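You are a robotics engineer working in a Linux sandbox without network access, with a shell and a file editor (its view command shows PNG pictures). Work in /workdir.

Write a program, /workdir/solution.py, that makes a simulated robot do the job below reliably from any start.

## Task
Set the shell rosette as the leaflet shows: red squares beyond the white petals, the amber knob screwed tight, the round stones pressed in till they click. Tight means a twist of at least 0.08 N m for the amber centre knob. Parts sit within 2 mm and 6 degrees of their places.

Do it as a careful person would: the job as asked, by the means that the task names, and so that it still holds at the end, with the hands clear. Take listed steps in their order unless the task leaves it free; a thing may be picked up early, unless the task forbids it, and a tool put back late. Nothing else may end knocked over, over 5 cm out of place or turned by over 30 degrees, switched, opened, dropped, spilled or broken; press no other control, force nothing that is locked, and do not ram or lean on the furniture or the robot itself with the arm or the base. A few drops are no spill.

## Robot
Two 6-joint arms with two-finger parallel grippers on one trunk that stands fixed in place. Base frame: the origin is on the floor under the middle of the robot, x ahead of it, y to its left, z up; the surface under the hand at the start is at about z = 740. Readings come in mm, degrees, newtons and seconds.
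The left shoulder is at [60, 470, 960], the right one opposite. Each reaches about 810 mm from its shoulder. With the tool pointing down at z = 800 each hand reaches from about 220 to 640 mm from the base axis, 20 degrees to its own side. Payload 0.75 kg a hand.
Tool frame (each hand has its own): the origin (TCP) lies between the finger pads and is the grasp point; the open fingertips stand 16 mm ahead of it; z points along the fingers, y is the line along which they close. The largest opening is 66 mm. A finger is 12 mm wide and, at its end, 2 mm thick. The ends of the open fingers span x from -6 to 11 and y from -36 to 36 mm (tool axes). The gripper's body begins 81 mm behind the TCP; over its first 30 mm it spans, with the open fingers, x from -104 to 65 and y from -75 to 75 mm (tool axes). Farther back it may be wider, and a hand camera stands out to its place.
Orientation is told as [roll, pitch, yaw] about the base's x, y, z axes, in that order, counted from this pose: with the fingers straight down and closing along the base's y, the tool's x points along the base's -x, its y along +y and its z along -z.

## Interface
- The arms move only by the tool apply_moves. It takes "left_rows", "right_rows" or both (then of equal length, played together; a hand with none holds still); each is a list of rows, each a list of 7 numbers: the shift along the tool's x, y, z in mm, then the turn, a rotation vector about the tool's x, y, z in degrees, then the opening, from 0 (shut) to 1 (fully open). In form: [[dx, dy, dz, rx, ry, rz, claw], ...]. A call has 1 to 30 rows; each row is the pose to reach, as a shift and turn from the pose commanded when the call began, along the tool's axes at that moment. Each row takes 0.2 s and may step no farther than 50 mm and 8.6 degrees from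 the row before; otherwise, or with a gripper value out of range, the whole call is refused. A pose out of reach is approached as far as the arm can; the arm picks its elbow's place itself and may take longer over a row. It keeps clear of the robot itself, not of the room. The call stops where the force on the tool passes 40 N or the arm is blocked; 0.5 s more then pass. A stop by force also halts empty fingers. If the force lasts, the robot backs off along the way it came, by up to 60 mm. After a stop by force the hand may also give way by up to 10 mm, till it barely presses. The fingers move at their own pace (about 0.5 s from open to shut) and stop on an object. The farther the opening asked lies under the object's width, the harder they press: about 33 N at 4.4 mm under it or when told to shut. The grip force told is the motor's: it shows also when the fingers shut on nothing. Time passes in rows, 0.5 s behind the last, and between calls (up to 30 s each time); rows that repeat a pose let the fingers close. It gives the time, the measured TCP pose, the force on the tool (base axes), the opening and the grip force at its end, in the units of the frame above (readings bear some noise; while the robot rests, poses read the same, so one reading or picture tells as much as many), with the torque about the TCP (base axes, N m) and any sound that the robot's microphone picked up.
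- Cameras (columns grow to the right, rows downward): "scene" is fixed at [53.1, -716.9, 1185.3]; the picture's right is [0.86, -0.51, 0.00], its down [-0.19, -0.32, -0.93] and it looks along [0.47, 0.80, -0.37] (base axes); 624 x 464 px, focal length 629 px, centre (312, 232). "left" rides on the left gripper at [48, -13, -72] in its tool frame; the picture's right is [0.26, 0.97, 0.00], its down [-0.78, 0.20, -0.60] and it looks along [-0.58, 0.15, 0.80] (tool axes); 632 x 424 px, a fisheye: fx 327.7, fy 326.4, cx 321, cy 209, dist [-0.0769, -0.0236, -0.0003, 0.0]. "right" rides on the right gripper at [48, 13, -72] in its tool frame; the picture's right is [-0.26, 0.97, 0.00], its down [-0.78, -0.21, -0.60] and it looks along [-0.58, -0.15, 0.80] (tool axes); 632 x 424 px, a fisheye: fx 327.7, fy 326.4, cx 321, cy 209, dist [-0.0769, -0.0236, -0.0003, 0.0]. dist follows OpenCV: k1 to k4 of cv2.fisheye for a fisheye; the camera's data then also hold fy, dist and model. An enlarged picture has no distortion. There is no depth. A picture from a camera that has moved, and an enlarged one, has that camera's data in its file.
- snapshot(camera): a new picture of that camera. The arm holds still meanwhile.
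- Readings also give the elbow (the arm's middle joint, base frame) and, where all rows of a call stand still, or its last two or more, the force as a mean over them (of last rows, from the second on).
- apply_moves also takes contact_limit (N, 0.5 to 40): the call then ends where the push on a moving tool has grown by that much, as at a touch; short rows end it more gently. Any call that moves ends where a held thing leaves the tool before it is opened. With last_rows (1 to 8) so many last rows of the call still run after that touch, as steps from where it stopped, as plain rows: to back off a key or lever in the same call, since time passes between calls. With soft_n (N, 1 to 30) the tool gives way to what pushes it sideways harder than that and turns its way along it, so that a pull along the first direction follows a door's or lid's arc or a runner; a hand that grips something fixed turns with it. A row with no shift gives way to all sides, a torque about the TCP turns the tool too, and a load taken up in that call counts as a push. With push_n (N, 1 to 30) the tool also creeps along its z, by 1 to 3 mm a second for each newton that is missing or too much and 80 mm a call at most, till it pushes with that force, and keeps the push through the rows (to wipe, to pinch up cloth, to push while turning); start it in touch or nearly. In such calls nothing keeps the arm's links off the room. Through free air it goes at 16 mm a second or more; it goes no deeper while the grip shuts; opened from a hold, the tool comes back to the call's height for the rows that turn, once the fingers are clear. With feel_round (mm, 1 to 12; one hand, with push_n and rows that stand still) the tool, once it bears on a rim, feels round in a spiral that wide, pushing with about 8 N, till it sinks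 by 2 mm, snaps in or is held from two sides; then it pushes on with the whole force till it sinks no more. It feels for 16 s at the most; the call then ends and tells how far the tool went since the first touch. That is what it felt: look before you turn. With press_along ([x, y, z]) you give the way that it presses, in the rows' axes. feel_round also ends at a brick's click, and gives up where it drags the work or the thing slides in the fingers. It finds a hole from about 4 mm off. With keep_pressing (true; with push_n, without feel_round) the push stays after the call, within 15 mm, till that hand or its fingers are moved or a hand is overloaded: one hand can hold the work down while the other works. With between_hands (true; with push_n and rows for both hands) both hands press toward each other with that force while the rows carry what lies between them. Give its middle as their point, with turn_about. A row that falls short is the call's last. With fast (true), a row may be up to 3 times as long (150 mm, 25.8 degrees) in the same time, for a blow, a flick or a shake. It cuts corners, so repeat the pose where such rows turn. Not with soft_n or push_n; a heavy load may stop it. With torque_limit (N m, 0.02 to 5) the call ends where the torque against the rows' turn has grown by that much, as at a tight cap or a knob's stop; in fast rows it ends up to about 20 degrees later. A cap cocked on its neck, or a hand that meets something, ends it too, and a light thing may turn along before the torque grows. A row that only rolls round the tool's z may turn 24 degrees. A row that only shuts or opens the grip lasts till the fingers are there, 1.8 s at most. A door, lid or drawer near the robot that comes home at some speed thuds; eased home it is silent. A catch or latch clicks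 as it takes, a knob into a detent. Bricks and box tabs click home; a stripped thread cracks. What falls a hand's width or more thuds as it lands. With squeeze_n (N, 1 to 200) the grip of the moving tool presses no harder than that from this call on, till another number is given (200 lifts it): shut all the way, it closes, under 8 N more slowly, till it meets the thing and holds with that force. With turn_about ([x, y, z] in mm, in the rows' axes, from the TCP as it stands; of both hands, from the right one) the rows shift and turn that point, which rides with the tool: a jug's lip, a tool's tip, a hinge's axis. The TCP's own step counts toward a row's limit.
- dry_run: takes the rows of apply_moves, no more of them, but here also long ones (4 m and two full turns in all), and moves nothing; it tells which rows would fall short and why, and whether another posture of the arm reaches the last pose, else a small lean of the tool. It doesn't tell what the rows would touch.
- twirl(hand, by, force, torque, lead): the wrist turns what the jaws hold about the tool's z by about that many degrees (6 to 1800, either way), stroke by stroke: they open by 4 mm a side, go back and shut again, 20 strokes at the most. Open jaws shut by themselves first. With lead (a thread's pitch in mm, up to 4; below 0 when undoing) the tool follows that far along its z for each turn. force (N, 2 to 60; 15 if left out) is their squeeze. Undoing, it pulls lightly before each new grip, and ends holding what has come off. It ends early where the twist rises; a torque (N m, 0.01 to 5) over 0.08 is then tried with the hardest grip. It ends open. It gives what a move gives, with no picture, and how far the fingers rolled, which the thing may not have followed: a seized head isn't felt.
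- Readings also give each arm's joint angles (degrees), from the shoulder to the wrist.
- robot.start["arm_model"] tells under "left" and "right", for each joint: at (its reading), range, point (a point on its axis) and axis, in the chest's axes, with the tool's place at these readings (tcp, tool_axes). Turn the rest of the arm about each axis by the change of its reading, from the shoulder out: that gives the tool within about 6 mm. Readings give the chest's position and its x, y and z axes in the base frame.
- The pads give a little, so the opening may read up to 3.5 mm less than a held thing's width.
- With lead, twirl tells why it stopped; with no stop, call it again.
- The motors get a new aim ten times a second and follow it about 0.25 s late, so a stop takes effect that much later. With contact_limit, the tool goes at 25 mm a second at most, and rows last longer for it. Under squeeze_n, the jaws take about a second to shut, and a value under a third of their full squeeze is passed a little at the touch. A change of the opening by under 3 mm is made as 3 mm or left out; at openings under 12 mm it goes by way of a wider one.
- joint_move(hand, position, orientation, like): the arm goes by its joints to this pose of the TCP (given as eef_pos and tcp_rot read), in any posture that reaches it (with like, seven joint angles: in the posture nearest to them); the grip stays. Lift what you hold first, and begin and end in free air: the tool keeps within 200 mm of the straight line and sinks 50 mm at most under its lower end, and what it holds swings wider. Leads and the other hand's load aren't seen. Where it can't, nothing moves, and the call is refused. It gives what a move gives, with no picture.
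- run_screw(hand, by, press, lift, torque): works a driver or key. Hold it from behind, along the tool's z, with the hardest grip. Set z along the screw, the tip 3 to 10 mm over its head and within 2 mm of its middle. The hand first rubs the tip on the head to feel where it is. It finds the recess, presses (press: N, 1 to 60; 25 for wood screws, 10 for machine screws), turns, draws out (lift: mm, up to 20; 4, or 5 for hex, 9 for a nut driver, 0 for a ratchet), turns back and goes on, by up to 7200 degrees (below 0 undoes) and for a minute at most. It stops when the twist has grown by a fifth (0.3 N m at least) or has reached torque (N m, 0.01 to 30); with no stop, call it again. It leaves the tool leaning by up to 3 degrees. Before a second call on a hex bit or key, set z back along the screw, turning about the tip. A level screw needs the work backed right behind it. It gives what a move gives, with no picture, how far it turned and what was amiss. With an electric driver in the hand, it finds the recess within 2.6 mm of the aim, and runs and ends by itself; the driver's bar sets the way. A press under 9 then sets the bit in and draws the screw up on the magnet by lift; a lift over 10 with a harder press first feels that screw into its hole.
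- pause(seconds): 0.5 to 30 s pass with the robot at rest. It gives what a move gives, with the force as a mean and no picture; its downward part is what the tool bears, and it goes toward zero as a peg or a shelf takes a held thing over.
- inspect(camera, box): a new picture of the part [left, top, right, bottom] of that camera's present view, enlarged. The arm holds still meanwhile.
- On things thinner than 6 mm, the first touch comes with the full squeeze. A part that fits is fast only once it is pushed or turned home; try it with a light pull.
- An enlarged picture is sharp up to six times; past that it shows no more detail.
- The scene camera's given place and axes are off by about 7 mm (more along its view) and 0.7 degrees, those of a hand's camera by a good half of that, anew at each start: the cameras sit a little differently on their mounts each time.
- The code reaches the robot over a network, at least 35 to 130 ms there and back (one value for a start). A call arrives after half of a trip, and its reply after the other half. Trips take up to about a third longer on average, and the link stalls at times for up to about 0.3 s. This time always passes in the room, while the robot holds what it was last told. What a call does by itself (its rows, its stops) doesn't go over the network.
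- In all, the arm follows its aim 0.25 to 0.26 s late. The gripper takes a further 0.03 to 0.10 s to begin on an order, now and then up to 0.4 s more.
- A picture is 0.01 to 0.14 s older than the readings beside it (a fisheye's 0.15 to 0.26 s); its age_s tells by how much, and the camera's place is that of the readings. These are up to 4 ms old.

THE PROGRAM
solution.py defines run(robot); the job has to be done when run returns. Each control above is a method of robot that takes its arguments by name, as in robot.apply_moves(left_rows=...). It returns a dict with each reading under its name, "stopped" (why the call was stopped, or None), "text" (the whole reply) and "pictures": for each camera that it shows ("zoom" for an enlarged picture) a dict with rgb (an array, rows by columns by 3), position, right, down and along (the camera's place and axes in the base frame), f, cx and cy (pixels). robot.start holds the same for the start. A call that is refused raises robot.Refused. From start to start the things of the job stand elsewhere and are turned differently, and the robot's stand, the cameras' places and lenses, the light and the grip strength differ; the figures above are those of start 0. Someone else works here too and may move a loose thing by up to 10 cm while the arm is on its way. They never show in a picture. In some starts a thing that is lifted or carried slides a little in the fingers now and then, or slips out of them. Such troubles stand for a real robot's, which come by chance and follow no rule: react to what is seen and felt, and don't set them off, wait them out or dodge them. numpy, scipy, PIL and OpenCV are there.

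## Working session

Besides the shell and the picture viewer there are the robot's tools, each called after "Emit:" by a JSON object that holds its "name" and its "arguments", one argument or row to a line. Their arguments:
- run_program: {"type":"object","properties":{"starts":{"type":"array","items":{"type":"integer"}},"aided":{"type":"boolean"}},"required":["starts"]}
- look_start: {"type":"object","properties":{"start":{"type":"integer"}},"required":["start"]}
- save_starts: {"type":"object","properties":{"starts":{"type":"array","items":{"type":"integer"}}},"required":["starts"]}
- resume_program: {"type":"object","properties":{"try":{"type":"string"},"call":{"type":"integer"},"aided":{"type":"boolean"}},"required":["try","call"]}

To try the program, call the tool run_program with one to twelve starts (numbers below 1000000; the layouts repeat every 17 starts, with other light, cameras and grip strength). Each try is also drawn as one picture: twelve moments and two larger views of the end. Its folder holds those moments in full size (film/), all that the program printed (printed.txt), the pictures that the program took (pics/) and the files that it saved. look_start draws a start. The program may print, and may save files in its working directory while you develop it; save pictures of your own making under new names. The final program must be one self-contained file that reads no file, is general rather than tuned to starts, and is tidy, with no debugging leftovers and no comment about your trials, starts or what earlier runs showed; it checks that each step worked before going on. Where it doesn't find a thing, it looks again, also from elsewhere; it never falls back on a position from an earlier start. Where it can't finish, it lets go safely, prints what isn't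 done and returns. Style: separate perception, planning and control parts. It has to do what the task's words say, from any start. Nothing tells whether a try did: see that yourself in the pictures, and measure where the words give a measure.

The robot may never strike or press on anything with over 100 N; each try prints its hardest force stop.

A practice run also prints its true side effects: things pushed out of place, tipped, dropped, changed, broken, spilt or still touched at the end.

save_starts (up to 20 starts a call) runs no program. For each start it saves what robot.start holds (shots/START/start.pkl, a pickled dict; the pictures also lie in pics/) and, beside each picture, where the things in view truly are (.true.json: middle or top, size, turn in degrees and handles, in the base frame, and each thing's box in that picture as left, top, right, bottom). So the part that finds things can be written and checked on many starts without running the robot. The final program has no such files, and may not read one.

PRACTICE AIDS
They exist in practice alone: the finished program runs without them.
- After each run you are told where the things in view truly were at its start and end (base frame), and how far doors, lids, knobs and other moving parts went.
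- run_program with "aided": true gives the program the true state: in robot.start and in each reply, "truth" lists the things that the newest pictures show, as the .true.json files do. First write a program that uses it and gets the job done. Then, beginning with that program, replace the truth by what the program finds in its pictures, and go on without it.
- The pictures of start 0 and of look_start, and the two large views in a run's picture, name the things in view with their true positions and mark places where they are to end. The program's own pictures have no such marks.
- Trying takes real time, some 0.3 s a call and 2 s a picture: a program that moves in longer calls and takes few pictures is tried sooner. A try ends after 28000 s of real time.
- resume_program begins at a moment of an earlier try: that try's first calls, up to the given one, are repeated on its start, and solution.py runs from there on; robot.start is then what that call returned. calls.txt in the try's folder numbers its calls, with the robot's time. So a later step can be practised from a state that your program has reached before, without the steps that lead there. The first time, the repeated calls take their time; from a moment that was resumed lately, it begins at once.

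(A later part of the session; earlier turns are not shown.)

```bash
cd /workdir; cat src/c_plaque.py; cat dev/harness.py
```

```text
from b_models import *
# ======================================================================================
# Perception: pictures, the plaque, and the calibration of the arms against it
# ======================================================================================


def sample(image, pixels):
    """The image's values at an array of pixel places."""
    places = pixels.reshape(-1, pixels.shape[-2], 2).astype(np.float32)
    values = cv2.remap(image, places, None, cv2.INTER_LINEAR, borderMode=cv2.BORDER_REPLICATE)
    return values.reshape(pixels.shape[:-1] + image.shape[2:])


def tint(rgb, mat):
    """Red and blue against green, and brightness, all as logarithms relative to the mat's colour."""
    level = np.log((rgb + 10) / (mat + 10))
    return level[..., 0] - level[..., 1], level[..., 2] - level[..., 1], level[..., 1]


def camera_pose(picture):
    """The pose that the robot's readings give a picture's camera."""
    left, _, right = np.linalg.svd(np.array([picture[key] for key in ("right", "down", "along")]).T)
    return frame(left @ right, picture["position"])


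class View:
    """An undistorted picture from a hand camera, with the arm's readings at that moment."""

    def __init__(self, picture, arm):
        self.rgb = picture["rgb"].astype(np.float32)
        self.focal, self.centre = picture["f"], np.array([picture["cx"], picture["cy"]])
        self.size = np.array(self.rgb.shape[1::-1])
        self.arm, self.gap = arm, arm.gap()
        self.read = arm.kinematics.joints(camera_pose(picture) @ inv(arm.mount))
        self.refresh()

    def refresh(self):
        """Takes over what is now known of the arm: its errors, and the mat's colour in its camera."""
        arm = self.arm
        self.tool = arm.pose_at(self.read + arm.errors[:6])
        self.pose = self.tool @ arm.eye
        self.fingers = self.mask(put(inv(arm.eye), (piece + EY * self.gap / 2) * [1, side, 1])
                                 for side in (-1, 1) for piece in FINGER_PIECES)
        self.mat = arm.mat
        if self.mat is not None:
            colours = self.rgb[::8, ::8].reshape(-1, 3)
            red, blue, light = tint(colours, self.mat)
            plain = (np.hypot(red, blue) < 0.06) & (np.abs(light) < 0.5)
            if plain.mean() > 0.1:
                self.mat = np.median(colours[plain], 0)

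    def mask(self, bodies):
        """What convex bodies, given by their corners in the camera's frame, cover of the picture."""
        mask = np.zeros(self.rgb.shape[:2], np.uint8)
        for corners in bodies:
            cv2.fillConvexPoly(mask, cv2.convexHull(np.clip(self.pixels(corners), -2e4, 2e4).astype(np.int32)), 255)
        return mask

    def behind_fingers(self, pixels):
        return sample(self.fingers, pixels) > 0

    def pixels(self, local):
        """Pixel places of points given in the camera's frame."""
        return self.centre + self.focal * local[..., :2] / np.maximum(local[..., 2:], 1e-3)

    def project(self, points):
        return self.pixels(put(inv(self.pose), points))

    def rays(self, pixels):
        local = np.concatenate([(pixels - self.centre) / self.focal, np.ones_like(pixels[..., :1])], -1)
        return unit(local @ self.pose[:3, :3].T)

    def on_level(self, pixels, height):
        """Where the pixels' rays meet a level plane."""
        rays = self.rays(pixels)
        return self.pose[:3, 3] + rays * (height - self.pose[2, 3]) / np.minimum(rays[..., 2:], -1e-3)

    def shows(self, pixels, margin=2):
        return ((pixels > margin) & (pixels < self.size - 1 - margin)).all(-1)

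    def colours_at(self, points):
        """The colours of base frame points; not a number where they aren't well seen."""
        local = put(inv(self.pose), points)
        pixels = self.pixels(local)
        seen = self.shows(pixels) & ~self.behind_fingers(pixels) & (local[..., 2] > 30)
        seen &= self.pose[2, 3] - points[..., 2] > 0.45 * norm(local)
        return np.where(seen[..., None], sample(self.rgb, pixels), np.nan)


def goldness(view):
    gold = np.clip(view.rgb[..., 1] - 0.5 * view.rgb[..., 2], 0, None) + 20
    return cv2.GaussianBlur(gold, (0, 0), 0.7)


def search_plaque(view, guess, reach, turns, scales):
    """Rough pose of the plaque in the camera's frame, by matching the rims' pattern near a guess."""
    span = np.arange(-110 - reach, 110 + reach, 0.5)
    x, y = np.meshgrid(span, span)
    pixels = view.pixels(put(guess, np.stack([x, y, 0 * x], -1)))
    disc = cv2.getStructuringElement(cv2.MORPH_ELLIPSE, (15, 15))
    ridges = cv2.morphologyEx(sample(np.log(goldness(view)), pixels), cv2.MORPH_TOPHAT, disc)
    ridges = (np.clip(ridges, 0, 0.6) * view.shows(pixels) * ~view.behind_fingers(pixels)).astype(np.float32)
    ridges = cv2.resize(ridges, None, fx=0.5, fy=0.5, interpolation=cv2.INTER_AREA)
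    ridges = cv2.GaussianBlur(ridges, (0, 0), 1.3) - cv2.GaussianBlur(ridges, (0, 0), 6)
    middle, best = RIM - 0.8 * RIM_NORMALS, (-np.inf, None)
    for turn, scale in itertools.product(turns, scales):
        pattern = scale * middle @ about(2, turn).T
        stencil = np.zeros((220, 220), np.float32)
        stencil[tuple(np.round(pattern[:, 1::-1] + 110).astype(int).T)] = 1
        _, score, _, place = cv2.minMaxLoc(cv2.matchTemplate(ridges, stencil, cv2.TM_CCORR))
        if score > best[0]:
            best = score, pattern + np.r_[np.array(place) - reach + 0.25, 0], turn, np.array(place) - reach
    local = put(guess, best[1])
    seen = view.shows(view.pixels(local)) & (local[:, 2] > 20)
    if seen.sum() < 30:
        return None
    camera, rays = inv(guess @ frame(about(2, best[2]), np.r_[best[3], 0])), unit(local[seen])

    def misses(change):
        points = put(inv(nudged(camera, change)), middle[seen])
        return np.r_[np.cross(points, rays).ravel(), 2 * change[3:5]]

    return inv(nudged(camera, optimize.least_squares(misses, np.zeros(6)).x))


def edge_peaks(slopes, steps):
    """Place and height of the highest value in each row, and whether it lies inside the row."""
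    rows, peak = np.arange(len(slopes)), slopes[:, 1:-1].argmax(1) + 1
    before, top, after = (slopes[rows, peak + k] for k in (-1, 0, 1))
    fine = np.clip(0.5 * (before - after) / np.minimum(before - 2 * top + after, -1e-6), -1, 1)
    return steps[peak] + fine * (steps[1] - steps[0]), top, (peak > 1) & (peak < len(steps) - 2)


def trace_plaque(view, guess, covers=(), ranges=(4, 3, 2.2, 1.6, 1.2, 1.0)):
    """Exact pose of the plaque in the camera's frame from the rims' edges, or None.

    Covers are the corners, in the camera's frame, of bodies that may hide some of the rims.
    """
    gold, camera, hidden = goldness(view), inv(guess), view.fingers | view.mask(covers)
    for reach in ranges:
        steps = np.linspace(-reach, reach, 41)
        pitch = steps[1] - steps[0]
        local = put(inv(camera), RIM[:, None] + RIM_NORMALS[:, None] * steps[:, None])
        pixels = view.pixels(local)
        seen = view.shows(pixels).all(1) & (local[:, 0, 2] > 20) & ~sample(hidden, pixels[:, 10:31]).any(1)
        values = sample(gold, pixels)
        slopes = -ndimage.gaussian_filter1d(values, max(1, 0.25 / pitch), axis=1, order=1) / pitch
        place, height, inside = edge_peaks(slopes, steps)
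        found = seen & inside & (height > 0.2 * values.mean(1))
        if found.sum() < 25:
            return None
        points, normals = RIM[found], RIM_NORMALS[found]
        rays = put(inv(camera), points + normals * place[found, None])

        def misses(change):
            moved = nudged(camera, change)
            turned = rays @ moved[:3, :3].T
            hits = moved[:3, 3] - turned * (moved[2, 3] / turned[:, 2:])
            return np.r_[((hits - points) * normals).sum(1), 0.01 * change]

        fit = optimize.least_squares(misses, np.zeros(6), loss="cauchy", f_scale=reach / 6, max_nfev=12)
        camera = nudged(camera, fit.x)
    agreeing = (np.abs(fit.fun[:-6]) < max(0.3, 0.6 * camera[2, 3] / view.focal)).sum()
    return inv(camera) if agreeing > max(60, 0.45 * seen.sum()) else None


def flat_pose(pose, height):
    """The pose laid level at a height."""
    return frame(about(2, heading(pose[:3, 0])), np.r_[pose[:2, 3], height])


def calibrate(arms, sightings):
    """Fits each arm's joint errors, camera mount and stand; gives the median misfit.

    A sighting is an arm, its joint readings and the plaque's pose as its camera saw it. The plaque
    lies level, and sightings close in time agree about it unless it was moved between them. Edges
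    of the fingertips, where an arm has seen them, tie its camera to its tool.
    """
    spread = np.r_[1.5, 0.5, 0.5, 4, 1.5, 3, 4, 4, 6, 0.5, 0.5, 0.5, 1, 1, 2]
    owners = np.array([arms.index(sighting[0]) for sighting in sightings])
    readings, seen = (np.array([sighting[k] for sighting in sightings]) for k in (1, 2))

    def misses(values, softness):
        plaques, rows = np.zeros_like(seen), []
        for k, (arm, errors) in enumerate(zip(arms, values.reshape(len(arms), -1))):
            eye, own = nudged(arm.mount, errors[6:12]), owners == k
            tools = shifted(arm.kinematics.pose(readings[own] + errors[:6]), errors[12:])
            plaques[own] = tools @ eye @ seen[own]
            points, normals = arm.finger_edges
            rows.append(0.6 * (put(inv(eye), points) * normals).sum(1, keepdims=True))
        rows += [plaques[:, 2, 3:] - RIM_Z, 150 * plaques[:, :2, 2]]
        for lag in (1, 2, 3):
            rows.append(((plaques[lag:] - plaques[:-lag])[:, :2, ::3] * [80, 0.5]).reshape(-1, 4))
        sizes = [norm(row)[:, None] / softness + 1e-9 for row in rows]
        softened = [(row * np.sqrt(np.log1p(size ** 2)) / size).ravel() for row, size in zip(rows, sizes)]
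        return np.concatenate([0.3 * values / np.tile(spread, len(arms)), *softened])

    values = np.concatenate([arm.errors for arm in arms])
    for softness in (6, 2, 0.7):
        fit = optimize.least_squares(misses, values, args=(softness,), max_nfev=15)
        values = fit.x
    for arm, errors in zip(arms, values.reshape(len(arms), -1)):
        arm.errors = errors
    return np.median(np.abs(fit.fun[len(values):]))
"""dev harness: tracing, checkpoints, perception cases and resuming"""
import sys,builtins,os,copy,glob; sys.path[:0]=['/workdir/src','/workdir/dev']
from rec import *
import c_plaque,d_parts,e_planning,f_control,g_scout,h_hands,i_job
MODS=[c_plaque,d_parts,e_planning,f_control,g_scout,h_hands,i_job]; M=vars(i_job)
np.set_printoptions(precision=1,suppress=True,linewidth=170)
CUR={'setbacks':0,'most':99,'limit':1e9,'t0':time.time(),'live':True}
class Enough(BaseException): pass
def folder(run): return glob.glob(f'/workdir/runs/{run}*')[0]
def fmt(x):
    if isinstance(x,(float,np.floating)): return f'{x:.2f}'
    if isinstance(x,(list,np.ndarray)):
        try: return '['+' '.join(f'{v:.1f}' for v in np.ravel(x))+']'
        except Exception: return str(x)
    return str(x)
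def truth_near(p):
    r=CUR['robot']; T=[t for t in (r.log.get(r.n,(0,0,{}))[2].get('truth') or []) if 'plaque' not in t['name']]
    d=lambda t:np.linalg.norm(np.array(t['centre'])[:2]-p[:2]); t=min(T,key=d,default=None)
    return '' if t is None or d(t)>15 else f"TRUE z {t['centre'][2]:.0f} tilt {t['tilt']}"
def trace(*a):
    if a[0] in('seat','touch','press','lowered','pushed'): a=a[:-1]+(truth_near(a[-1][:3,3]) if CUR.get('robot') else '',)
    r=CUR.get('robot'); line=f"{r.n if r else 0:4d} "+' '.join(fmt(x) for x in a)
    if CUR['live']:
        with open('trace.txt','a') as f: f.write(line+'\n')
    elif not CUR.get('quiet'): print(line)
    CUR['setbacks']+=a[0]=='SETBACK'
builtins.trace=trace
def wrap(robot,base=0):
    r=Rec(robot,base); CUR['robot']=r; return r
_init=c_plaque.View.__init__
def init(s,picture,arm): s.n=CUR['robot'].n; _init(s,picture,arm)
c_plaque.View.__init__=init
class _P(pickle.Pickler):
    def persistent_id(s,o):
        n=type(o).__name__
        if n=='View': return ('view',pickle.dumps({k:v for k,v in vars(o).items() if k not in('rgb','fingers','arm')}))
        return ('shape',o.name) if n=='Shape' else ('link',) if n=='Link' else None
def unpickler(f,where,link=None):
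    class U(pickle.Unpickler):
        def persistent_load(s,i):
            if i[0]=='view':
                v=M['View'].__new__(M['View']); vars(v).update(pickle.loads(i[1])); v.rgb=cv2.imread(f'{where}/v/{v.n}.png')[...,::-1].astype(np.float32)
                v.fingers=v.mask(M['put'](M['inv'](v.pose)@v.tool,(p+M['EY']*v.gap/2)*[1,side,1]) for side in(-1,1) for p in M['FINGER_PIECES']); return v
            return link if i[0]=='link' else next(v for v in M['SHAPES'].values() if v.name==i[1])
        def find_class(s,m,name): return M[name] if name in M and m[1]=='_' else super().find_class(m,name)
    return U(f)
def spy(name):
    f=M[name]
    def g(*a,**k):
        if CUR.get('cases',True) and CUR.get('robot') is not None:
            d=CUR.get('dir','.')+'/cases'; os.makedirs(d,exist_ok=True); n=CUR['robot'].n
            _P(open(f'{d}/{name}_{n}_{len(glob.glob(f"{d}/{name}_{n}_*"))}.pkl','wb')).dump((a,k))
        return f(*a,**k)
    for m in MODS:
        if name in vars(m): setattr(m,name,g)
for name in ('refit_part','locate_part','trace_plaque','sits_well','knob_height','spot_parts'): spy(name)
def case(run,name,n,i=0): d=folder(run); return unpickler(open(f'{d}/cases/{name}_{n}_{i}.pkl','rb'),d).load()
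def cases(run,name):
    return sorted(tuple(int(x) for x in f[:-4].split('_')[-2:]) for f in glob.glob(f'{folder(run)}/cases/{name}_[0-9]*'))
def checkpoint(scout,**more):
    if not CUR['live']: return
    r=CUR['robot']; link=scout.arms[0].link
    for a in scout.arms: a.last_read=(None,None)
    os.makedirs('ck',exist_ok=True)
    if not os.path.exists('ck/start.pkl'): pickle.dump(r.start,open('ck/start.pkl','wb'))
    lens=[a.lens for a in scout.arms]
    for a in scout.arms: a.lens=None
    _P(open(f'ck/{r.n}.pkl','wb')).dump(dict(n=r.n,scout=scout,state={k:v for k,v in link.state.items() if k!='pictures'},more=more))
    for a,l in zip(scout.arms,lens): a.lens=l
    done=sum(1+p.fast for p in scout.bench.parts if p.seat is not None)
    CUR['idle']=0 if done!=CUR.get('done') else CUR['idle']+1; CUR['done']=done
    if CUR['idle']>16 or CUR['setbacks']>CUR['most'] or time.time()-CUR['t0']>CUR['limit']: raise Enough()
builtins.checkpoint=checkpoint
def revive(r,run,n):
    job=M['Job'].__new__(M['Job']); link=M['Link'](r); d=folder(run)
    c=unpickler(open(f'{d}/ck/{n}.pkl','rb'),d,link).load(); start=pickle.load(open(f'{d}/ck/start.pkl','rb'))
    for a in c['scout'].arms: a.lens=start['pictures'][a.name]
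    link.state=r.start if 'left_eef_pos' in r.start else c['state']; r.start=start
    for p in c['scout'].bench.parts+c['scout'].bench.phantoms: vars(p).setdefault('stranded',False)
    S=c['scout']; job.scout,job.arms,job.bench,job.hands,job.done=S,S.arms,S.bench,M['Hands'](S),False
    return job
def restore(robot,run,n):
    r=wrap(robot,n); return r,revive(r,run,n)
def offline(): CUR.update(live=False,cases=False); np.set_printoptions(precision=2)
def replay(run,n,record=False):
    CUR.update(live=False,cases=record,dir=folder(run)); r=CUR['robot']=Replay(folder(run),n); return revive(r,run,n)
def bgr(v): return np.ascontiguousarray(v.rgb[...,::-1].astype(np.uint8))
def draw(im,v,P,col=(0,255,0)):
    h=cv2.convexHull(v.project(P).astype(np.float32))[:,0]; cv2.polylines(im,[(h*16).astype(np.int32)],True,col,1,cv2.LINE_AA,4); return im
def go(robot,most=99,limit=1e9,resume=None):
    CUR.update(most=most,limit=limit,t0=time.time(),setbacks=0)
    if resume: r,job=restore(robot,*resume)
    else: r=wrap(robot); job=M['Job'](r)
    try:
        try:
            if not resume: job.scout.survey()
            job.work()
        except (M['Setback'],M['GiveUp']) as e: print('Stopping',e)
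        job.finish()
    except Enough: print('enough')
    finally: r.save(); print('real',round(time.time()-CUR['t0']))
```

```bash
cd /workdir; cat src/d_parts.py
```

```text
from c_plaque import *
# ======================================================================================
# Perception: the parts, by their colours and their outlines
# ======================================================================================

TINTS = {"white": (-0.07, 0.16), "pink": (0.34, 0.27), "red": (0.93, 0.08),
         "blue": (-0.34, 0.77), "teal": (-0.77, 0.16), "amber": (0.2, -0.8)}
WIDE_REACHES, SHADE = (4, 2.5, 1.6, 1.0, 0.7, 0.7), 0.5
RESTING, LOOSE = np.diag([0, 0, 1, 4, 4, 0]), np.diag([0.003] * 3 + [1e-4] * 3)


def ramp(values, low, high):
    return np.clip((values - low) / (high - low), 0, 1)


def likeness(rgb, mat, colour):
    """How surely each pixel has the colour of a part, from 0 to 1."""
    red, blue, light = tint(rgb, mat)
    if colour == "white":
        return ramp(light, 0.1, 0.35) * ramp(blue, 0.02, 0.1) * ramp(-np.abs(red + 0.06), -0.2, -0.12)
    a, b = TINTS[colour]
    along, across = (red * a + blue * b) / (a * a + b * b), (blue * a - red * b) / (a * a + b * b)
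    spread = 0.75 if colour == "amber" else 0.4
    return (ramp(along, 0.35, 0.6) * ramp(spread - np.abs(across) / np.maximum(along, 0.1), -0.1, 0.1)
            * ramp(light + np.maximum(red, blue), -1.2, -0.8))


def silhouette(view, points, count):
    """Evenly spaced places on the outline of a convex body: its points, their pixels, the normals."""
    pixels = view.project(points)
    ring = cv2.convexHull(pixels.astype(np.float32), returnPoints=False)[:, 0]
    after = np.roll(ring, -1)
    sides = pixels[after] - pixels[ring]
    ends = np.cumsum(norm(sides))
    stations = (np.arange(count) + 0.5) * ends[-1] / count
    side = np.searchsorted(ends, stations)
    share = 1 - ((ends[side] - stations) / norm(sides[side]))[:, None]
    places = points[ring[side]] * (1 - share) + points[after[side]] * share
    return places, view.project(places), unit(sides[side][:, ::-1] * [1, -1])


def tangent_planes(view, pixels, normals):
    """Outward normals of the planes through the camera and lines in its picture."""
    local = np.c_[normals * view.focal, -(normals * (pixels - view.centre)).sum(1)]
    return unit(local) @ view.pose[:3, :3].T


def trace_edges(view, points, colour, reach, count=64, floor=0):
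    """Looks for the sharp edge of a body within reach of where its outline is expected.

    Gives the outline's points, the planes that the edges lie in, and how clear each edge is
    (below zero where it is hidden, or lower than the floor).
    """
    places, pixels, normals = silhouette(view, points, count)
    scale = view.focal / max(put(inv(view.pose), places)[:, 2].mean(), 30)
    pitch = max(0.7, reach * scale / 24)
    half = int(np.ceil((reach * scale + 4) / pitch))
    steps = np.arange(-half, half + 1) * pitch
    lines = pixels[:, None] + normals[:, None] * steps[:, None]
    beside = normals[:, None, ::-1] * [1, -1] * max(1.0, 0.15 * scale)
    colours = np.mean([sample(view.rgb, lines + k * beside) for k in (-2, -1, 0, 1, 2)], 0)
    slopes = norm(ndimage.gaussian_filter1d(np.log(colours + 30), max(1, 1.0 / pitch), axis=1, order=1))
    slopes = np.sqrt(slopes / pitch + 1e-6)
    if colour:
        alike = likeness(colours, view.mat, colour) * pitch / scale
        beyond = np.cumsum(alike[:, ::-1], 1)[:, ::-1]
        slopes = slopes * np.exp(-np.maximum(beyond - 1.5 / scale, 0) / 0.8)
    place, height, inside = edge_peaks(slopes * np.exp(-0.35 * (steps / steps[-1]) ** 2), steps)
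    clear = ramp(height, 0.06, 0.14) * inside
    core = lines[:, np.abs(steps) <= 0.7 * scale + 2]
    hidden = ~view.shows(core).all(1) | (places[:, 2] < floor)
    if colour:
        hidden |= view.behind_fingers(core).any(1)
        hidden |= view.behind_fingers((pixels + normals * place[:, None])[:, None])[:, 0]
    return places, tangent_planes(view, pixels + normals * place[:, None], normals), np.where(hidden, -1, clear)


def align(poses, terms, prior, softness):
    """One robust step that brings a body's points onto their planes; gives its poses and the misses.

    Each picture has a term and a pose. As a camera's place is never quite right, the further poses
    may shift a little against the first one. The prior is a pose and a stiffness about it.
    """
    points, normals, levels, weights = (np.concatenate(values) for values in zip(*terms))
    owners = np.repeat(np.arange(len(terms)), [len(term[0]) for term in terms])
    misses = (points * normals).sum(1) - levels
    slopes = np.hstack([normals, np.radians(np.cross(points - poses[owners, :3, 3], normals)),
                        *(normals * (owners == k)[:, None] for k in range(1, len(terms)))])
    slips = (poses[1:, :3, 3] - poses[0, :3, 3]).ravel()
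    stiffness = np.diag(np.r_[[1e-3] * 3, [2e-4] * 3, [0.3] * len(slips)])
    stiffness[:6, :6] += prior[1]
    pull, change = np.r_[prior[1] @ offset(poses[0], prior[0]), -0.3 * slips], np.zeros(len(stiffness))
    for _ in range(4):
        trust = np.maximum(weights, 0) / (1 + ((misses + slopes @ change) / softness) ** 2)
        change = np.linalg.solve(slopes.T * trust @ slopes + stiffness, pull - slopes.T @ (trust * misses))
    change /= max(1, np.abs(change).max() / 25)
    places = poses[:, :3, 3] + change[:3] + np.r_[0, 0, 0, change[6:]].reshape(-1, 3)
    return frame(rot(change[3:6]) @ poses[:, :3, :3], places), misses + slopes @ change


def fit_edges(views, corners, colour, pose, prior, reaches=(2.5, 1.6, 1.0, 0.7, 0.7), floor=0):
    """Refines a part's pose on its edges; also gives the share of its outline that agrees."""
    poses = np.array([pose] * len(views))
    for reach in reaches:
        terms = []
        for view, pose in zip(views, poses):
            places, normals, clear = trace_edges(view, put(pose, corners), colour, reach, floor=floor)
            terms.append((places, normals, normals @ view.pose[:3, 3], clear))
        poses, misses = align(poses, terms, prior, reach / 4)
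    clear = np.concatenate([term[3] for term in terms])
    agreeing = (np.maximum(clear, 0) * np.exp(-(misses / 0.2) ** 2)).sum()
    return poses[0], agreeing / max((clear >= 0).sum(), 24 * len(views))


def colour_patch(view, colour, place, radius):
    """The outline in pixels of the patch of a colour that lies nearest to a place, or None."""
    middle = view.project(place)
    span = radius * view.focal / max(put(inv(view.pose), place)[2], 20)
    stride = max(1, int(span / 80))
    axes = [np.arange(max(0, int(m - span)), min(size, int(m + span)), stride) for m, size in zip(middle, view.size)]
    if min(map(len, axes)) < 5:
        return None
    pixels = np.stack(np.meshgrid(*axes), -1)
    colours, free = sample(view.rgb, pixels), ~view.behind_fingers(pixels)
    shade = np.clip(np.median(colours[free, 1]) / view.mat[1], SHADE, 1.1) if free.any() else 1
    mask = (likeness(colours, shade * view.mat, colour) > 0.4) & free
    grain = max(2, int(span / stride / radius * (4 if colour == "amber" else 1)))
    mask = cv2.morphologyEx(mask.astype(np.uint8), cv2.MORPH_CLOSE, np.ones((3, 3), np.uint8))
    mask = ndimage.binary_opening(ndimage.binary_fill_holes(mask), np.ones((grain, grain)))
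    labels, count = ndimage.label(mask)
    patches = [pixels[labels == k + 1] for k in range(count)]
    patches = [p for p in patches if len(p) * (stride * radius / span) ** 2 > 50]
    if not patches:
        return None
    return cv2.convexHull(min(patches, key=lambda p: norm(p.mean(0) - middle)).astype(np.float32))[:, 0]


def patch_planes(views, colour, place, radius):
    """Planes that touch a part's colour patches from all round, and how far the part must reach each."""
    normals, found = about(2, np.arange(0, 360, 11.25))[:, :2, 0], []
    for view in views:
        patch = colour_patch(view, colour, place, radius)
        if patch is None:
            return None
        pixels = patch[(normals @ patch.T).argmax(1)]
        outside = pixels[:, None] + normals[:, None] * np.array([2, 5, 9])[:, None]
        free = view.shows(outside).all(1) & ~view.behind_fingers(outside).any(1)
        planes = tangent_planes(view, pixels, normals)
        found.append((planes, planes @ view.pose[:3, 3] + 0.3, free * (0.15 if colour == "white" else 0.5)))
    return [np.concatenate(values) for values in zip(*found)]


def fit_patches(planes, corners, pose, prior, rounds=7):
    """Rough pose of a part from the planes round its colour patches, and the mean misfit."""
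    normals, levels, snug = planes
    for _ in range(rounds):
        placed = put(pose, corners)
        points = placed[(normals @ placed.T).argmax(1)]
        weights = np.where((points * normals).sum(1) < levels, 1, snug)
        (pose,), misses = align(pose[None], [(points, normals, levels, weights)], prior, 1.5)
    return pose, np.mean(weights * np.log1p(misses ** 2))


def best_fits(views, planes, shape, colour, starts, stiffness, count, floor):
    """Edge fits from those of the starting poses that go best with the colour patches."""
    rough = [(*fit_patches(planes, shape.corners, start, (start, stiffness)), start) for start in starts]
    tried, fits = [], []
    for pose, _, start in sorted(rough, key=lambda fit: fit[1]):
        if len(tried) < count and all(shape.apart(pose, other) > 1.5 for other in tried):
            tried.append(pose)
            fits.append(fit_edges(views, shape.corners, colour, pose, (start, stiffness), WIDE_REACHES, floor))
    return fits


def sole_evidence(view, shape, pose):
    """From -1 to 1: whether the crisp rim of the flat sole shows where this pose would have it."""
    sight = view.pose[:3, 3] - pose[:3, 3]
    if unit(sight) @ pose[:3, 2] > -0.3 or shape is KNOB:
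        return 0
    places, pixels, normals = silhouette(view, put(pose, shape.corners[shape.corners[:, 2] == 0]), 240)
    lines = pixels[:, None] + normals[:, None] * np.linspace(-1.2, 1.2, 49)[:, None] * view.focal / norm(sight)
    colours = ndimage.uniform_filter1d(np.log(sample(view.rgb, lines) + 30), 10, axis=0, mode="wrap")
    fine, coarse = (ndimage.gaussian_filter1d(colours, width, axis=1, order=1) for width in (1.5, 4.5))
    facing = (unit(places - pose[:3, 3]) - pose[:3, 2]) @ unit(sight)
    crisp = norm(fine - coarse)[facing > min(0.7, np.median(facing)), 16:33].max(1)
    return 2 * ramp(np.percentile(crisp, 30), 0.005, 0.015) - 1


def locate_part(views, colour, place, levels, floor):
    """The pose of a loose part, the share of its outline that agrees, and its lead over other attitudes.

    It may rest in any of its ways on one of the given levels, or lean on something. What lies
    lower than the floor may be hidden.
    """
    shape, fits, starts = SHAPES[colour], [], []
    planes = patch_planes(views, colour, place, 35)
    if planes is None:
        return None, 0, 0
    for level, (way, rest) in itertools.product(levels, enumerate(shape.rests)):
        turns = np.arange(0, 360 / shape.folds if way < 2 else 360, 30 if shape is SQUARE and way < 2 else 45)
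        starts += [frame(about(2, turns), np.r_[place[:2], level]) @ rest]
        fits += best_fits(views, planes, shape, colour, starts[-1], RESTING, 3, floor)
    if max(share for _, share in fits) < 0.75:
        leaning = best_fits(views, planes, shape, colour, np.vstack(starts[:len(shape.rests)]), LOOSE, 8, floor)
        fits += [(pose, share - 0.1) for pose, share in leaning if shape.lean(pose) > 7 or not levels]
    scores = np.array([share + 0.15 * np.mean([sole_evidence(view, shape, pose) for view in views])
                       for pose, share in fits])
    pose, share = fits[scores.argmax()]
    rivals = [angle_between(other[2, :3], shape.twins[:, :3, :3] @ pose[2, :3]).min() > 20 for other, _ in fits]
    return shape.upheld(pose), share, scores.max() - scores[rivals].max(initial=0)


def refit_part(view, colour, guess, stiffness, floor=0):
    """The pose of a part that should lie near a guess, and the share of its outline that agrees."""
    shape, prior = SHAPES[colour], (guess, stiffness)
    fits = [fit_edges([view], shape.corners, colour, guess, prior, floor=floor)]
    if fits[0][1] < 0.65:
        planes = patch_planes([view], colour, put(guess, shape.middle), 30)
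        if planes is None:
            return guess, 0
        rough = fit_patches(planes, shape.corners, guess, prior)[0]
        fits += [fit_edges([view], shape.corners, colour, start, prior, WIDE_REACHES, floor) for start in (guess, rough)]
    return max(fits, key=lambda fit: fit[1])


def shows_colour(view, colour, pose):
    """Whether a part's colour shows on most of its top, were it at this pose."""
    shape = SHAPES[colour]
    colours = view.colours_at(put(pose, shape.corners[shape.corners[:, 2] > shape.height - 1.5]))
    return np.mean(likeness(np.nan_to_num(colours), SHADE * view.mat, colour) > 0.4) > 0.4


def sits_well(view, colour, seat):
    """Whether a stone lies level in its setting; only a square has room enough to lie turned in it."""
    shape = SHAPES[colour]
    pose, share = refit_part(view, colour, seat, np.diag([0.1, 0.1, 0.1, 0.02, 0.02, 0.02]), seat[2, 3] + 6.5)
    change = offset(seat, pose)
    trace("seat", colour, change, share, seat)
    return (share > 0.3 and norm(change[:2]) < 1.8 and change[2] < 2.8 and norm(change[3:5]) < 5
            and (shape is not SQUARE or abs(change[5]) < 5) and shows_colour(view, colour, seat))


def knob_height(view, plaque):
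    """How high over the plaque's face the knob stands on the stud; None if it doesn't."""
    guesses = [plaque @ frame(place=(height - RIM_HEIGHT) * EZ) for height in (1, 5.5)]
    stiffness = np.diag([0.3, 0.3, 0.01, 1, 1, 4])
    pose, share = max((refit_part(view, "amber", guess, stiffness, plaque[2, 3]) for guess in guesses), key=lambda fit: fit[1])
    place = (inv(plaque) @ pose)[:3, 3] + RIM_HEIGHT * EZ
    trace("knob", place, share)
    return place[2] if share > 0.3 and norm(place[:2]) < 2.5 else None


def finger_edges(view):
    """Points on the fingertips' outlines, and the planes in the camera's frame that they are seen in."""
    shift = np.zeros(3)
    for reach in (3, 1.5, 0.8):
        fingers = [(FINGER_END + EY * view.gap / 2) * [1, side, 1] + shift for side in (-1, 1)]
        traces = [trace_edges(view, put(view.tool, finger), None, reach, 90) for finger in fingers]
        places, normals, clear = (np.concatenate(values) for values in zip(*traces))
        points = put(inv(view.tool), places) - shift
        found = (clear > 0.5) & (points[:, 2] > -5)
        term = places[found], normals[found], normals[found] @ view.pose[:3, 3], clear[found]
        rigid = view.tool, np.diag([0.05] * 3 + [1e3] * 3)
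        shift = shift + (inv(view.tool) @ align(view.tool[None], [term], rigid, reach / 4)[0])[0, :3, 3]
    return points[found], normals[found] @ view.pose[:3, :3]


def mat_colour(views, plaque):
    """The colour of the mat, from a ring round the near side of the plaque."""
    radius, angle = grid([120, 130, 140], np.arange(80, 280, 5))
    ring = plaque[:3, 3] * [1, 1, 0] + MAT_Z * EZ + radius[:, None] * about(2, angle)[..., 0]
    colours = np.vstack([view.colours_at(ring) for view in views])
    colours = colours[colours[:, 0] > 1.2 * colours[:, 2]]
    return np.median(colours, 0)


def chart(views):
    """The table from above: a grid of places, and the median tint that the views give each."""
    x, y = np.meshgrid(np.arange(150, 950, 2.0), np.arange(-560, 560, 2.0), indexing="ij")
    places = np.stack([x, y, np.full_like(x, MAT_Z)], -1)
    tints = np.sort([np.stack(tint(view.colours_at(places), view.mat), -1).astype(np.float16) for view in views], 0)
    middle = (~np.isnan(tints)).sum(0, keepdims=True) // 2
    return places, np.nan_to_num(np.take_along_axis(tints, middle, 0)[0].astype(np.float32), nan=-1)


def find_mat(places, tints, plaque):
    """The mat's pose and half sizes: the patch of its colour that the plaque lies on."""
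    plain = (norm(tints[..., :2]) < 0.09) & (np.abs(tints[..., 2]) < 0.6)
    distance = norm(places[..., :2] - plaque[:2, 3])
    labels, _ = ndimage.label(ndimage.binary_opening(plain & (distance > PLAQUE_RADIUS), np.ones((9, 9))))
    near = np.bincount(labels[(labels > 0) & (distance < 170)]).argmax()
    middle, size, turn = cv2.minAreaRect(places[labels == near][:, :2].astype(np.float32))
    quarter = round(turn / 90)
    return frame(about(2, turn - 90 * quarter), np.r_[middle, MAT_Z]), np.roll(size, quarter) / 2 + 1


def find_leaflet(places, tints, mat, half):
    """Pose and half width of the leaflet's foot: the first step up in brightness behind the mat."""
    depth = put(inv(mat), places)[..., 0] - half[0]
    light = ndimage.uniform_filter(tints[..., 2], 3)
    rise = np.roll(light, -2, 0) - np.roll(light, 3, 0)
    steps = (rise > 0.22) & (np.roll(light, -2, 0) > -0.1) & (depth > 20) & (depth < 200) & (np.roll(light, 4, 0) > -0.9)
    columns = np.flatnonzero(steps.any(0))
    feet = places[steps.argmax(0)[columns], columns]
    best = np.zeros(len(feet), bool)
    for a, b in itertools.combinations(feet[::6], 2):
        if abs(b[0] - a[0]) < 0.4 * abs(b[1] - a[1]):
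            best = max(best, np.abs(np.cross(feet - a, unit(b - a))[:, 2]) < 4, key=np.sum)
    line = max(np.split(feet[best], np.flatnonzero(np.diff(feet[best, 1]) > 25) + 1), key=len)
    if len(line) < 80:
        return mat @ frame(place=[half[0] + 35, 0, TABLE_Z - MAT_Z]), half[1]
    slope, start = np.polyfit(line[:, 1], line[:, 0], 1)
    middle, seen = (line[0, 1] + line[-1, 1]) / 2, np.ptp(line[:, 1]) / 2
    pose = frame(about(2, -np.degrees(np.arctan(slope))), [start + slope * middle - 5, middle, TABLE_Z])
    return pose, max(seen, 2 * LEAFLET_HALF - seen)


def spot_parts(view, plaque):
    """Colour, rough place and worth of every patch in a picture that could be a part."""
    spots = []
    for colour in TINTS:
        mask = (likeness(cv2.blur(view.rgb, (2, 2)), view.mat, colour) > 0.45) & (view.fingers == 0)
        mask = cv2.morphologyEx(mask.astype(np.uint8), cv2.MORPH_CLOSE, np.ones((3, 3), np.uint8))
        grain = int(max(2, (6 if colour == "amber" else 3) * view.focal / (view.pose[2, 3] - MAT_Z) / 1.2))
        mask = cv2.morphologyEx(mask, cv2.MORPH_OPEN, np.ones((grain, grain), np.uint8))
        _, _, boxes, middles = cv2.connectedComponentsWithStats(mask)
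        for box, middle in zip(boxes[1:], middles[1:]):
            place = view.on_level(middle, RIM_Z + SHAPES[colour].middle[2] - 2)
            if norm((place - plaque[:3, 3])[:2]) > PLAQUE_RADIUS:
                place = view.on_level(middle, MAT_Z + SHAPES[colour].middle[2] + 1)
            local, ray = put(inv(view.pose), place), view.rays(middle)
            area = box[4] * (local[2] / view.focal) ** 2 * local[2] / norm(local)
            least, most = (300, 1800) if colour == "amber" else (130, 1500)
            if least < area < most and -ray[2] > 0.4 and box[4] > 0.3 * box[2] * box[3]:
                spots.append((colour, place, ray[2] ** 4 * min(area / least, 2.5)))
    return spots
```

```bash
cd /workdir; cat src/e_planning.py
```

```text
from d_parts import *
# ======================================================================================
# Planning: the bench, free room, routes and viewpoints
# ======================================================================================


class Part:
    """A part on the bench: roughly placed at first, with a full pose once it is measured."""

    def __init__(self, colour, place):
        self.colour, self.shape = colour, SHAPES[colour]
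        self.place, self.pose, self.seat = np.array(place), None, None
        self.held, self.fast, self.stranded = False, False, False
        self.tries, self.doubts, self.presses = 0, 0, 0

    def __str__(self):
        return f"the {self.colour} {self.shape.name}"

    def lies_at(self, pose):
        self.pose, self.place = pose, put(pose, self.shape.middle)


class Bench:
    """All that is known about the things on the table."""

    STAND_FRONT, STAND_TOP = 165.0, 845.0

    def __init__(self):
        self.plaque = frame(place=[520, 30, RIM_Z])
        self.mat, self.mat_half = frame(place=[480, 30, MAT_Z]), np.array([200.0, 400.0])
        self.leaflet, self.leaflet_half = frame(place=[630, 30, TABLE_Z]), 500.0
        self.charted, self.home = False, None
        self.parts, self.phantoms, self.lost = [], [], {}

    def lose(self, part):
        """Strikes a part off the list, and notes where to begin looking for it."""
        self.parts.remove(part)
        self.lost[part.colour] = part.place

    def move_plaque(self, pose):
        self.plaque = pose
        for part in self.parts:
            if part.seat is not None:
                part.lies_at(pose @ part.seat)

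    def loose(self, *colours):
        """The known parts that aren't set yet, of the given colours or of any."""
        return [part for part in self.parts if part.seat is None and part.colour in (colours or SHAPES)]

    def free_seats(self, colour):
        taken = [part.seat[:3, 3] for part in self.parts if part.seat is not None]
        return [seat for seat in seats(colour) if all(norm(seat[:3, 3] - place) > 5 for place in taken)]

    def levels(self, place):
        """The heights that a part near this place may rest on."""
        edge, brim = self.off_mat(place), self.off_plaque(place)
        return [MAT_Z] * int(edge < 20 and brim > -15) + [TABLE_Z] * int(edge > -20) + [RIM_Z - RIM_HEIGHT] * int(brim < 10)

    def floor(self, place):
        """The height up to which the settings' rims may hide a part near this place."""
        return (RIM_Z + 1.5) * (self.off_plaque(place) < -15)

    def off_mat(self, points):
        return (np.abs(put(inv(self.mat), points)[..., :2]) - self.mat_half).max(-1)

    def off_plaque(self, points):
        return norm(points[..., :2] - self.plaque[:2, 3]) - PLAQUE_RADIUS

    def off_leaflet(self, points):
        local, slope = put(inv(self.leaflet), points), np.radians(LEAFLET_SLOPE)
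        front = local[..., 2] * np.cos(slope) - local[..., 0] * np.sin(slope)
        return np.maximum(front, np.maximum(np.abs(local[..., 1]) - self.leaflet_half, local[..., 2] - LEAFLET_HEIGHT))

    def off_ground(self, points):
        """Distance of points from the table, the mat and the plaque."""
        z = points[..., 2]
        return np.minimum(z - TABLE_Z, np.minimum(np.maximum(z - MAT_Z, self.off_mat(points)),
                                                  np.maximum(z - RIM_Z, self.off_plaque(points))))

    def off_furniture(self, points):
        stand = np.maximum(points[..., 0] - self.STAND_FRONT, points[..., 2] - self.STAND_TOP)
        return np.minimum(stand, self.off_leaflet(points))

    def off_parts(self, points, but=None):
        """Distance of points from the parts; those well above them all count as far."""
        distance = np.full(points.shape[:-1], 999.0)
        low = points[..., 2] < RIM_Z + 70
        near, least = points[low], distance[low]
        for part in self.parts:
            if part is not but and not part.held:
                rough = norm(near - part.place) - part.shape.radius
                close = rough < 10
                if part.pose is not None and close.any():
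                    rough[close] = part.shape.distance(put(inv(part.pose), near[close]))
                least = np.minimum(least, rough)
        distance[low] = least
        return distance

    def room(self, tools, points, but=None, margins=0):
        """For each tool pose, how far the given points of the hand stay from everything."""
        placed = points @ np.swapaxes(tools[..., :3, :3], -1, -2) + tools[..., None, :3, 3]
        around = np.minimum(self.off_ground(placed), self.off_furniture(placed) - 8)
        return (np.minimum(around, self.off_parts(placed, but)) - margins).min(-1)


def tool_axes(yaw, tilt=0, lean=0):
    return about(2, yaw) @ DOWN @ about(1, tilt) @ about(0, lean)


def strain(arm, joints):
    """What a posture costs: it is endless out of reach, and grows near the limits."""
    slack = arm.kinematics.slack(joints)
    cost = 2 * np.exp(-slack / 4) + (joints[..., 3] / 70) ** 2 + (joints[..., 5] / 200) ** 2
    return np.where(slack > 0, cost + 2 * np.exp((12 - joints[..., 4]) / 8), np.inf)


def route(bench, arm, goal, points, margin):
    """Joint places from where the arm is to the goal, raised wherever the hand needs more room."""
    start = arm.joints()
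    count = int(np.clip(np.abs((goal - start) * [3, 3, 2, 1, 1, 0.6]).max() / 5, 2, 40)) + 1
    level = arm.pose_at(np.linspace(start, goal, count))
    room = bench.room(level, points)
    lifts = np.zeros(count)
    need = min(margin, max(room[0], room[-1]) + 0.5 * np.ptp(level[:, :3, 3], axis=0).max())
    for _ in range(30):
        tight = room < need - 0.5
        if not tight.any():
            break
        lifts[tight] += 6
        room[tight] = bench.room(shifted(level[tight], lifts[tight, None] * EZ), points)
    lifts = ndimage.maximum_filter1d(lifts, 3)
    path = arm.joints_for(shifted(level, lifts[:, None] * EZ))
    return list(path[int(lifts[0] == 0):]) + [goal] * int(lifts[-1] > 0)


def viewpoints(bench, arm, target, distances, margin, least_steep):
    """Postures that put a target above the fingertips in the picture: joints, sight lines, costs."""
    yaw, tilt, lean, distance = grid(np.arange(-180, 180, 20), np.arange(-45, 31, 15), [-25, 0, 25], distances)
    axes, sight = tool_axes(yaw, tilt, lean), arm.eye[:3, :3] @ about(0, 16)[:, 2]
    tools = frame(axes, target - (axes @ (arm.eye[:3, 3] + distance[:, None] * sight)[..., None])[..., 0])
    joints, lines = arm.joints_for(tools), axes @ sight
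    costs = strain(arm, joints)
    good = (costs < 3) & (-lines[:, 2] > least_steep)
    good[good] = bench.room(tools[good], hand_points(FULL_GAP)) > margin
    travel = norm((joints - arm.joints()) * [1, 1, 1, 1, 1, 0.7])
    return joints[good], lines[good], (0.3 * costs + travel / 150)[good]


# ======================================================================================
# Planning: grasps, and chains of them that bring a part to a seat
# ======================================================================================


SPARE, KNOB_ASIDE, MAT_HOLD, STATION_REACH, PICK_REACH = 10.0, 1.0, 90.0, 578.0, 650.0


class Grasps:
    """The ways to hold one kind of part: tool poses in its frame, widths and costs.

    Seating grasps come from above and keep the fingertips over the rims. The others go all round
    the part; they serve to carry it about and to turn it over. For a part that lies askew, given
    its pose, there are rough grasps instead.
    """

    def __init__(self, shape, askew=None):
        if askew is None:
            rows = [(0, pitch, True) for pitch in ([0] if shape is KNOB else range(-30, 31, 10))]
            rows += itertools.product([0, 77, 103] if shape is PETAL else [0], range(-180, 180, 10), [False])
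            table = [self.grasp(shape, *row, flip) for row in rows for flip in (0, 180)]
        else:
            rows = itertools.product(range(0, 360, 15), range(-30, 31, 15), (4, 1, -2))
            table = [self.rough_grasp(shape, askew, *row) for row in rows]
        self.tools, self.widths, self.costs, self.seating = (np.array(values) for values in zip(*table))

    @staticmethod
    def rough_grasp(shape, pose, yaw, tilt, depth):
        """A grasp with level fingers across a part that lies askew."""
        axes = pose[:3, :3].T @ tool_axes(yaw, tilt)
        extent = (shape.corners - shape.middle) @ axes[:, 1]
        spot = shape.middle + axes[:, 1] * (extent.max() + extent.min()) / 2 - depth * pose[2, :3]
        cost = np.ptp(extent) / 3 + (tilt / 30) ** 2 - depth / 4
        return frame(axes, spot - axes @ TIP), np.ceil(np.ptp(extent)), cost, False

    @staticmethod
    def grasp(shape, turn, pitch, seating, flip):
        axes = about(2, turn) @ about(1, pitch) @ about(2, flip) @ DOWN
        extent = shape.corners @ axes[:, 1]
        touches = np.array([shape.corners[np.abs(extent - end) < 0.01].mean(0) for end in (extent.min(), extent.max())])
        anchor, spot = TIP.copy(), np.r_[touches.mean(0)[:2], shape.waist]
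        if not seating:
            spot += axes[:, 2] * (0.28 * shape.waist + np.ptp(touches @ axes[:, 2]) / 2)
        elif shape is KNOB:
            anchor[0], spot[2] = KNOB_ASIDE, RIM_HEIGHT + 3
        else:
            aside = np.clip(-7 * axes[2, 0], -2.5, 2.5) * (shape is not SQUARE)
            anchor[0] += aside
            spot[2] = RIM_HEIGHT + 0.8 + (5 - abs(aside)) * abs(axes[2, 0])
        cost = (pitch / 28) ** 2 if seating else 0.3 + (turn > 0)
        return frame(axes, spot - axes @ anchor), round(np.ptp(extent), 1), cost, seating


GRASPS = {shape: Grasps(shape) for shape in (PETAL, ROUND, SQUARE, KNOB)}


def grasp_costs(bench, arm, part, tools, widths, least_room=0.8, most_lean=5):
    """What it costs to have the opened fingers round a part at these tool poses; endless if it can't be."""
    lean = np.degrees(np.arcsin(np.abs(tools[..., 2, 1])))
    costs, widths = np.full(lean.shape, np.inf), np.broadcast_to(widths, lean.shape)
    good = (lean < most_lean) & (tools[..., 2, 2] < -0.67)
    costs[good] = strain(arm, arm.joints_for(tools[good])) + (lean[good] / 14) ** 2
    for width in np.unique(widths):
        good = (costs < 6) & (widths == width)
        points = hand_points(width + SPARE)
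        room = bench.room(tools[good], points, part, 0.05 * (TIP[2] - points[:, 2]))
        costs[good] += np.where(room > least_room, 0.7 * np.exp(np.minimum(least_room - room, 0) / 1.5), np.inf)
    return np.where(costs < 6, costs, np.inf)


def centring(shape, grasp):
    """How far a part is off the middle between the fingers, which push it there as they close."""
    extent = put(inv(grasp), shape.corners)[:, 1]
    return (extent.max() + extent.min()) / 2


def knob_grip(bench, arm, roll):
    """The upright tool's pose for turning the knob on its stud, with the wrist at a given angle."""
    spot = bench.plaque[:3, 3] + (11 - RIM_HEIGHT) * EZ
    joints = arm.joints_for(frame(DOWN, spot + TIP[2] * EZ))
    axes = arm.pose_at(np.r_[joints[:5], roll])[:3, :3]
    return frame(axes, spot - axes @ [KNOB_ASIDE, 0, TIP[2]])


def free_spots(bench, arms, part, swept, count=24):
    """Well spread places on the mat where a part could be put down, off the plaque's coming way.

    Those that all the given arms reach come first, and lie closer together.
    """
    x, y = grid(*(np.arange(24 - half, half - 23, 8) for half in bench.mat_half))
    spots = put(bench.mat, np.c_[x, y, 0 * x])
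    room = np.minimum(bench.off_parts(spots + 8 * EZ, part), swept_distance(bench, swept, spots) - 8)
    room = np.minimum(room - part.shape.radius, bench.off_furniture(spots) - 70)
    shared = np.all([within_reach(arm, spots) for arm in arms], 0)
    worth = np.where(room > 8, np.minimum(room, 40) - spots[:, 0] / 25 + 30 * shared, -np.inf)
    chosen = []
    while len(chosen) < count and np.isfinite(worth.max()):
        chosen.append(spots[worth.argmax()])
        worth[norm(spots - chosen[-1]) < np.where(shared & (len(chosen) < 8), 28, 45)] = -np.inf
    return np.array(chosen).reshape(-1, 3)


def within_reach(arm, places):
    return norm((places - arm.kinematics.shoulder)[..., :2]) < PICK_REACH


def swept_distance(bench, shift, points):
    """Distance of points from all that the plaque passes over when it is shifted."""
    away = (points - bench.plaque[:3, 3])[..., :2]
    share = np.clip((away * shift[..., :2]).sum(-1) / (norm(shift) ** 2 + 1e-9), 0, 1)
    return norm(away - share[..., None] * shift[..., :2]) - PLAQUE_RADIUS


def eased(shape, rest, grasp):
    """The tool's pose for putting a part down in one of its ways of resting, and what that costs.

    Where the hand would have to lie too low, the part is let go a little tipped and falls the rest.
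    """
    tool = rest @ grasp
    tilt = np.degrees(np.arctan2(tool[2, 0], -tool[2, 2]))
    tipping = np.clip(tilt, -41, 34) - tilt
    if abs(tipping) > (22 if rest[2, 2] > 0.9 else 16):
        return tool, np.inf
    return shape.resting(rot(tipping * tool[:3, 1]) @ rest[:3, :3]) @ grasp, abs(tipping) / 25


class Move:
    """One pick and place: the arm, the tool's pose in the part's frame, and where the part goes."""

    def __init__(self, arm, part, grasp, width):
        self.arm, self.part, self.grasp, self.width = arm, part, grasp, width
        self.seat = self.drop = None


def plan_move(bench, arms, part, free_seats, swept=np.zeros(3), roughly=False):
    """The first move of the cheapest chain that brings a part to one of some seats, or None.

    The part may be put down on the mat on its way: to turn it over, or to pass it to the other
    hand. Without seats, it is only taken to a free spot.
    """
    shape = part.shape
    grasps = Grasps(shape, part.pose) if roughly else GRASPS[shape]
    twins = shape.twins[:1] if roughly else shape.twins

    def costs(tools, spare=0, **limits):
        return np.array([grasp_costs(bench, arm, part, tools, grasps.widths + spare, **limits) for arm in arms])

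    picks = costs((part.pose @ twins)[:, None] @ grasps.tools, most_lean=22) + grasps.costs
    if not np.isfinite(picks).any():
        return None
    ends = (np.reshape(free_seats, (-1, 1, 4, 4)) @ twins).reshape(-1, 4, 4)
    seatings = costs((bench.plaque @ ends)[:, None] @ grasps.tools, -4, least_room=-2) + np.where(grasps.seating, 0, np.inf)
    finish = held = seatings.min(1, initial=np.inf)
    if (picks.min(1) + finish).min() > 4.5:
        spots = free_spots(bench, arms, part, swept)
        spots = spots[norm(spots - part.place) > 30 * roughly]
        rests = shape.resting(part.pose[:3, :3])[None] if roughly else shape.rests
        yaws = np.arange(0, 360, 30)
        places = frame(about(2, yaws), spots[:, None, None])[..., None, :, :]
        easings = [[eased(shape, rest, grasp) for grasp in grasps.tools] for rest in rests]
        drop_tools, tippings = (np.array([[entry[k] for entry in row] for row in easings])[:, None] for k in (0, 1))
        drop_tools = places @ drop_tools
        drops = costs(drop_tools) + tippings + norm(spots - part.place)[:, None, None, None] / 400
        if len(ends):
            repicks = np.where(tippings > 0, np.inf, drops) + grasps.costs + 3
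            for _ in range(4):
                lying = (repicks + held[:, None, None, None]).min((0, -1))
                for shift in range(0, len(yaws), max(1, len(yaws) // shape.folds)):
                    lying[:, :2] = np.minimum(lying[:, :2], np.roll(lying[:, :2], shift, -1))
                totals = drops + lying[..., None]
                held = np.minimum(finish, totals.min((1, 2, 3), initial=np.inf))
        else:
            totals, held = drops, drops.min((1, 2, 3), initial=np.inf)
    chains = picks + held[:, None]
    hand, twin, way = np.unravel_index(chains.argmin(), chains.shape)
    if not np.isfinite(chains.min()):
        return None
    move = Move(arms[hand], part, twins[twin] @ grasps.tools[way], grasps.widths[way])
    if finish[hand, way] <= held[hand, way]:
        move.seat = ends[seatings[hand, :, way].argmin()] @ inv(twins[twin])
    else:
        options = totals[hand, ..., way]
        move.drop = drop_tools[..., way, :, :][np.unravel_index(options.argmin(), options.shape)]
    return move


def plan_station(bench, arms, parts):
    """The shift of the plaque that brings it into one arm's easy reach for the given parts.

    Parts beyond that arm's reach have to be passed to it, which can't be done with stranded ones.
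    """
    x, y = grid(np.arange(-200, 101, 8), np.arange(-280, 281, 8))
    shifts = np.c_[x, y, 0 * x]
    places, length = bench.plaque[:3, 3] + shifts, norm(shifts)
    costs = np.where(length > 0, 1.2 + length / 120, 0)
    for part in bench.parts:
        if part.seat is None:
            costs += 1.3 * (swept_distance(bench, shifts, part.place) < part.shape.radius + 4) * (length > 0)
    costs[(bench.off_mat(places) > -MAT_HOLD) & (length > 0)] = np.inf
    costs[(bench.off_leaflet(places) < PLAQUE_RADIUS + 25) & (length > 0)] = np.inf
    options = []
    for arm in arms:
        reach = norm((places - arm.kinematics.shoulder)[:, :2]) + 10 * (length > 0)
        passing = sum(1.3 * (not within_reach(arm, part.place))
                      + 20 * (part.stranded and part.place[1] * arm.side < 0) for part in parts)
        options.append(costs + passing + np.maximum(reach - STATION_REACH, 0))
    return shifts[np.min(options, 0).argmin()]


def plan_drag(bench, arms, shift, knob):
    """The arm and the tool's pose for dragging the plaque by its knob, or else by its stud; or None."""
    heights, width = ([10, 13, 15], 28) if knob else ([2.5], 6)
    yaw, tilt, height = grid(np.arange(0, 360, 7.5), np.arange(-40, 41, 5), heights)
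    axes = tool_axes(yaw, tilt)
    anchors = TIP + np.clip(-7 * axes[:, 2, :1], -2.5, 2.5) * EX
    tools = frame(axes, bench.plaque[:3, 3] + (height[:, None] - RIM_HEIGHT) * EZ - (axes @ anchors[..., None])[..., 0])
    costs, start = np.array([(tilt / 30) ** 2 + height / 10] * len(arms)), bench.plaque
    for share in (0, 0.5, 1):
        bench.move_plaque(shifted(start, share * shift))
        costs += [grasp_costs(bench, arm, knob, shifted(tools, share * shift), width - 3 * bool(knob),
                              0.5 if knob else -4.2) / 2 for arm in arms]
    bench.move_plaque(start)
    hand, best = np.unravel_index(costs.argmin(), costs.shape)
    return Move(arms[hand], knob, inv(start) @ tools[best], width) if np.isfinite(costs.min()) else None


def plan_press(bench, arms, part):
    """The arm and the tool's pose for pressing on a set part's top with the shut fingertips, or None."""
    yaw, tilt = grid(np.arange(0, 360, 15), np.arange(-35, 36, 2.5))
    axes = tool_axes(yaw, tilt)
    anchors = TIP + np.clip(-12 * axes[:, 2, :1], -4, 4) * EX
    tools = frame(axes, put(part.pose, part.shape.height * EZ) - (axes @ anchors[..., None])[..., 0])
    blocked = np.where(bench.room(tools, hand_points(0), part) > 2, 0, np.inf)
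    costs = []
    for arm in arms:
        joints = arm.joints_for(tools)
        costs.append(strain(arm, joints) + (tilt / 14) ** 2 + norm(joints - arm.joints()) / 150 + blocked)
    hand, best = np.unravel_index(np.argmin(costs), np.shape(costs))
    return Move(arms[hand], part, inv(part.pose) @ tools[best], 0) if np.isfinite(np.min(costs)) else None


def plan_drop(bench, move):
    """The tool's pose for putting a held part down on a free spot, as level as it is now; or None."""
    arm, part = move.arm, move.part
    spots = free_spots(bench, [arm], part, np.zeros(3))
    lying = part.shape.resting((arm.pose() @ inv(move.grasp))[:3, :3])
    tools = frame(about(2, np.arange(0, 360, 15)), spots[:, None]) @ lying @ move.grasp
    costs = grasp_costs(bench, arm, part, tools, move.width, -3, 30) + norm(tools[..., :3, 3] - arm.pose()[:3, 3]) / 200
    return tools[np.unravel_index(costs.argmin(), costs.shape)] if np.isfinite(costs).any() else None
```

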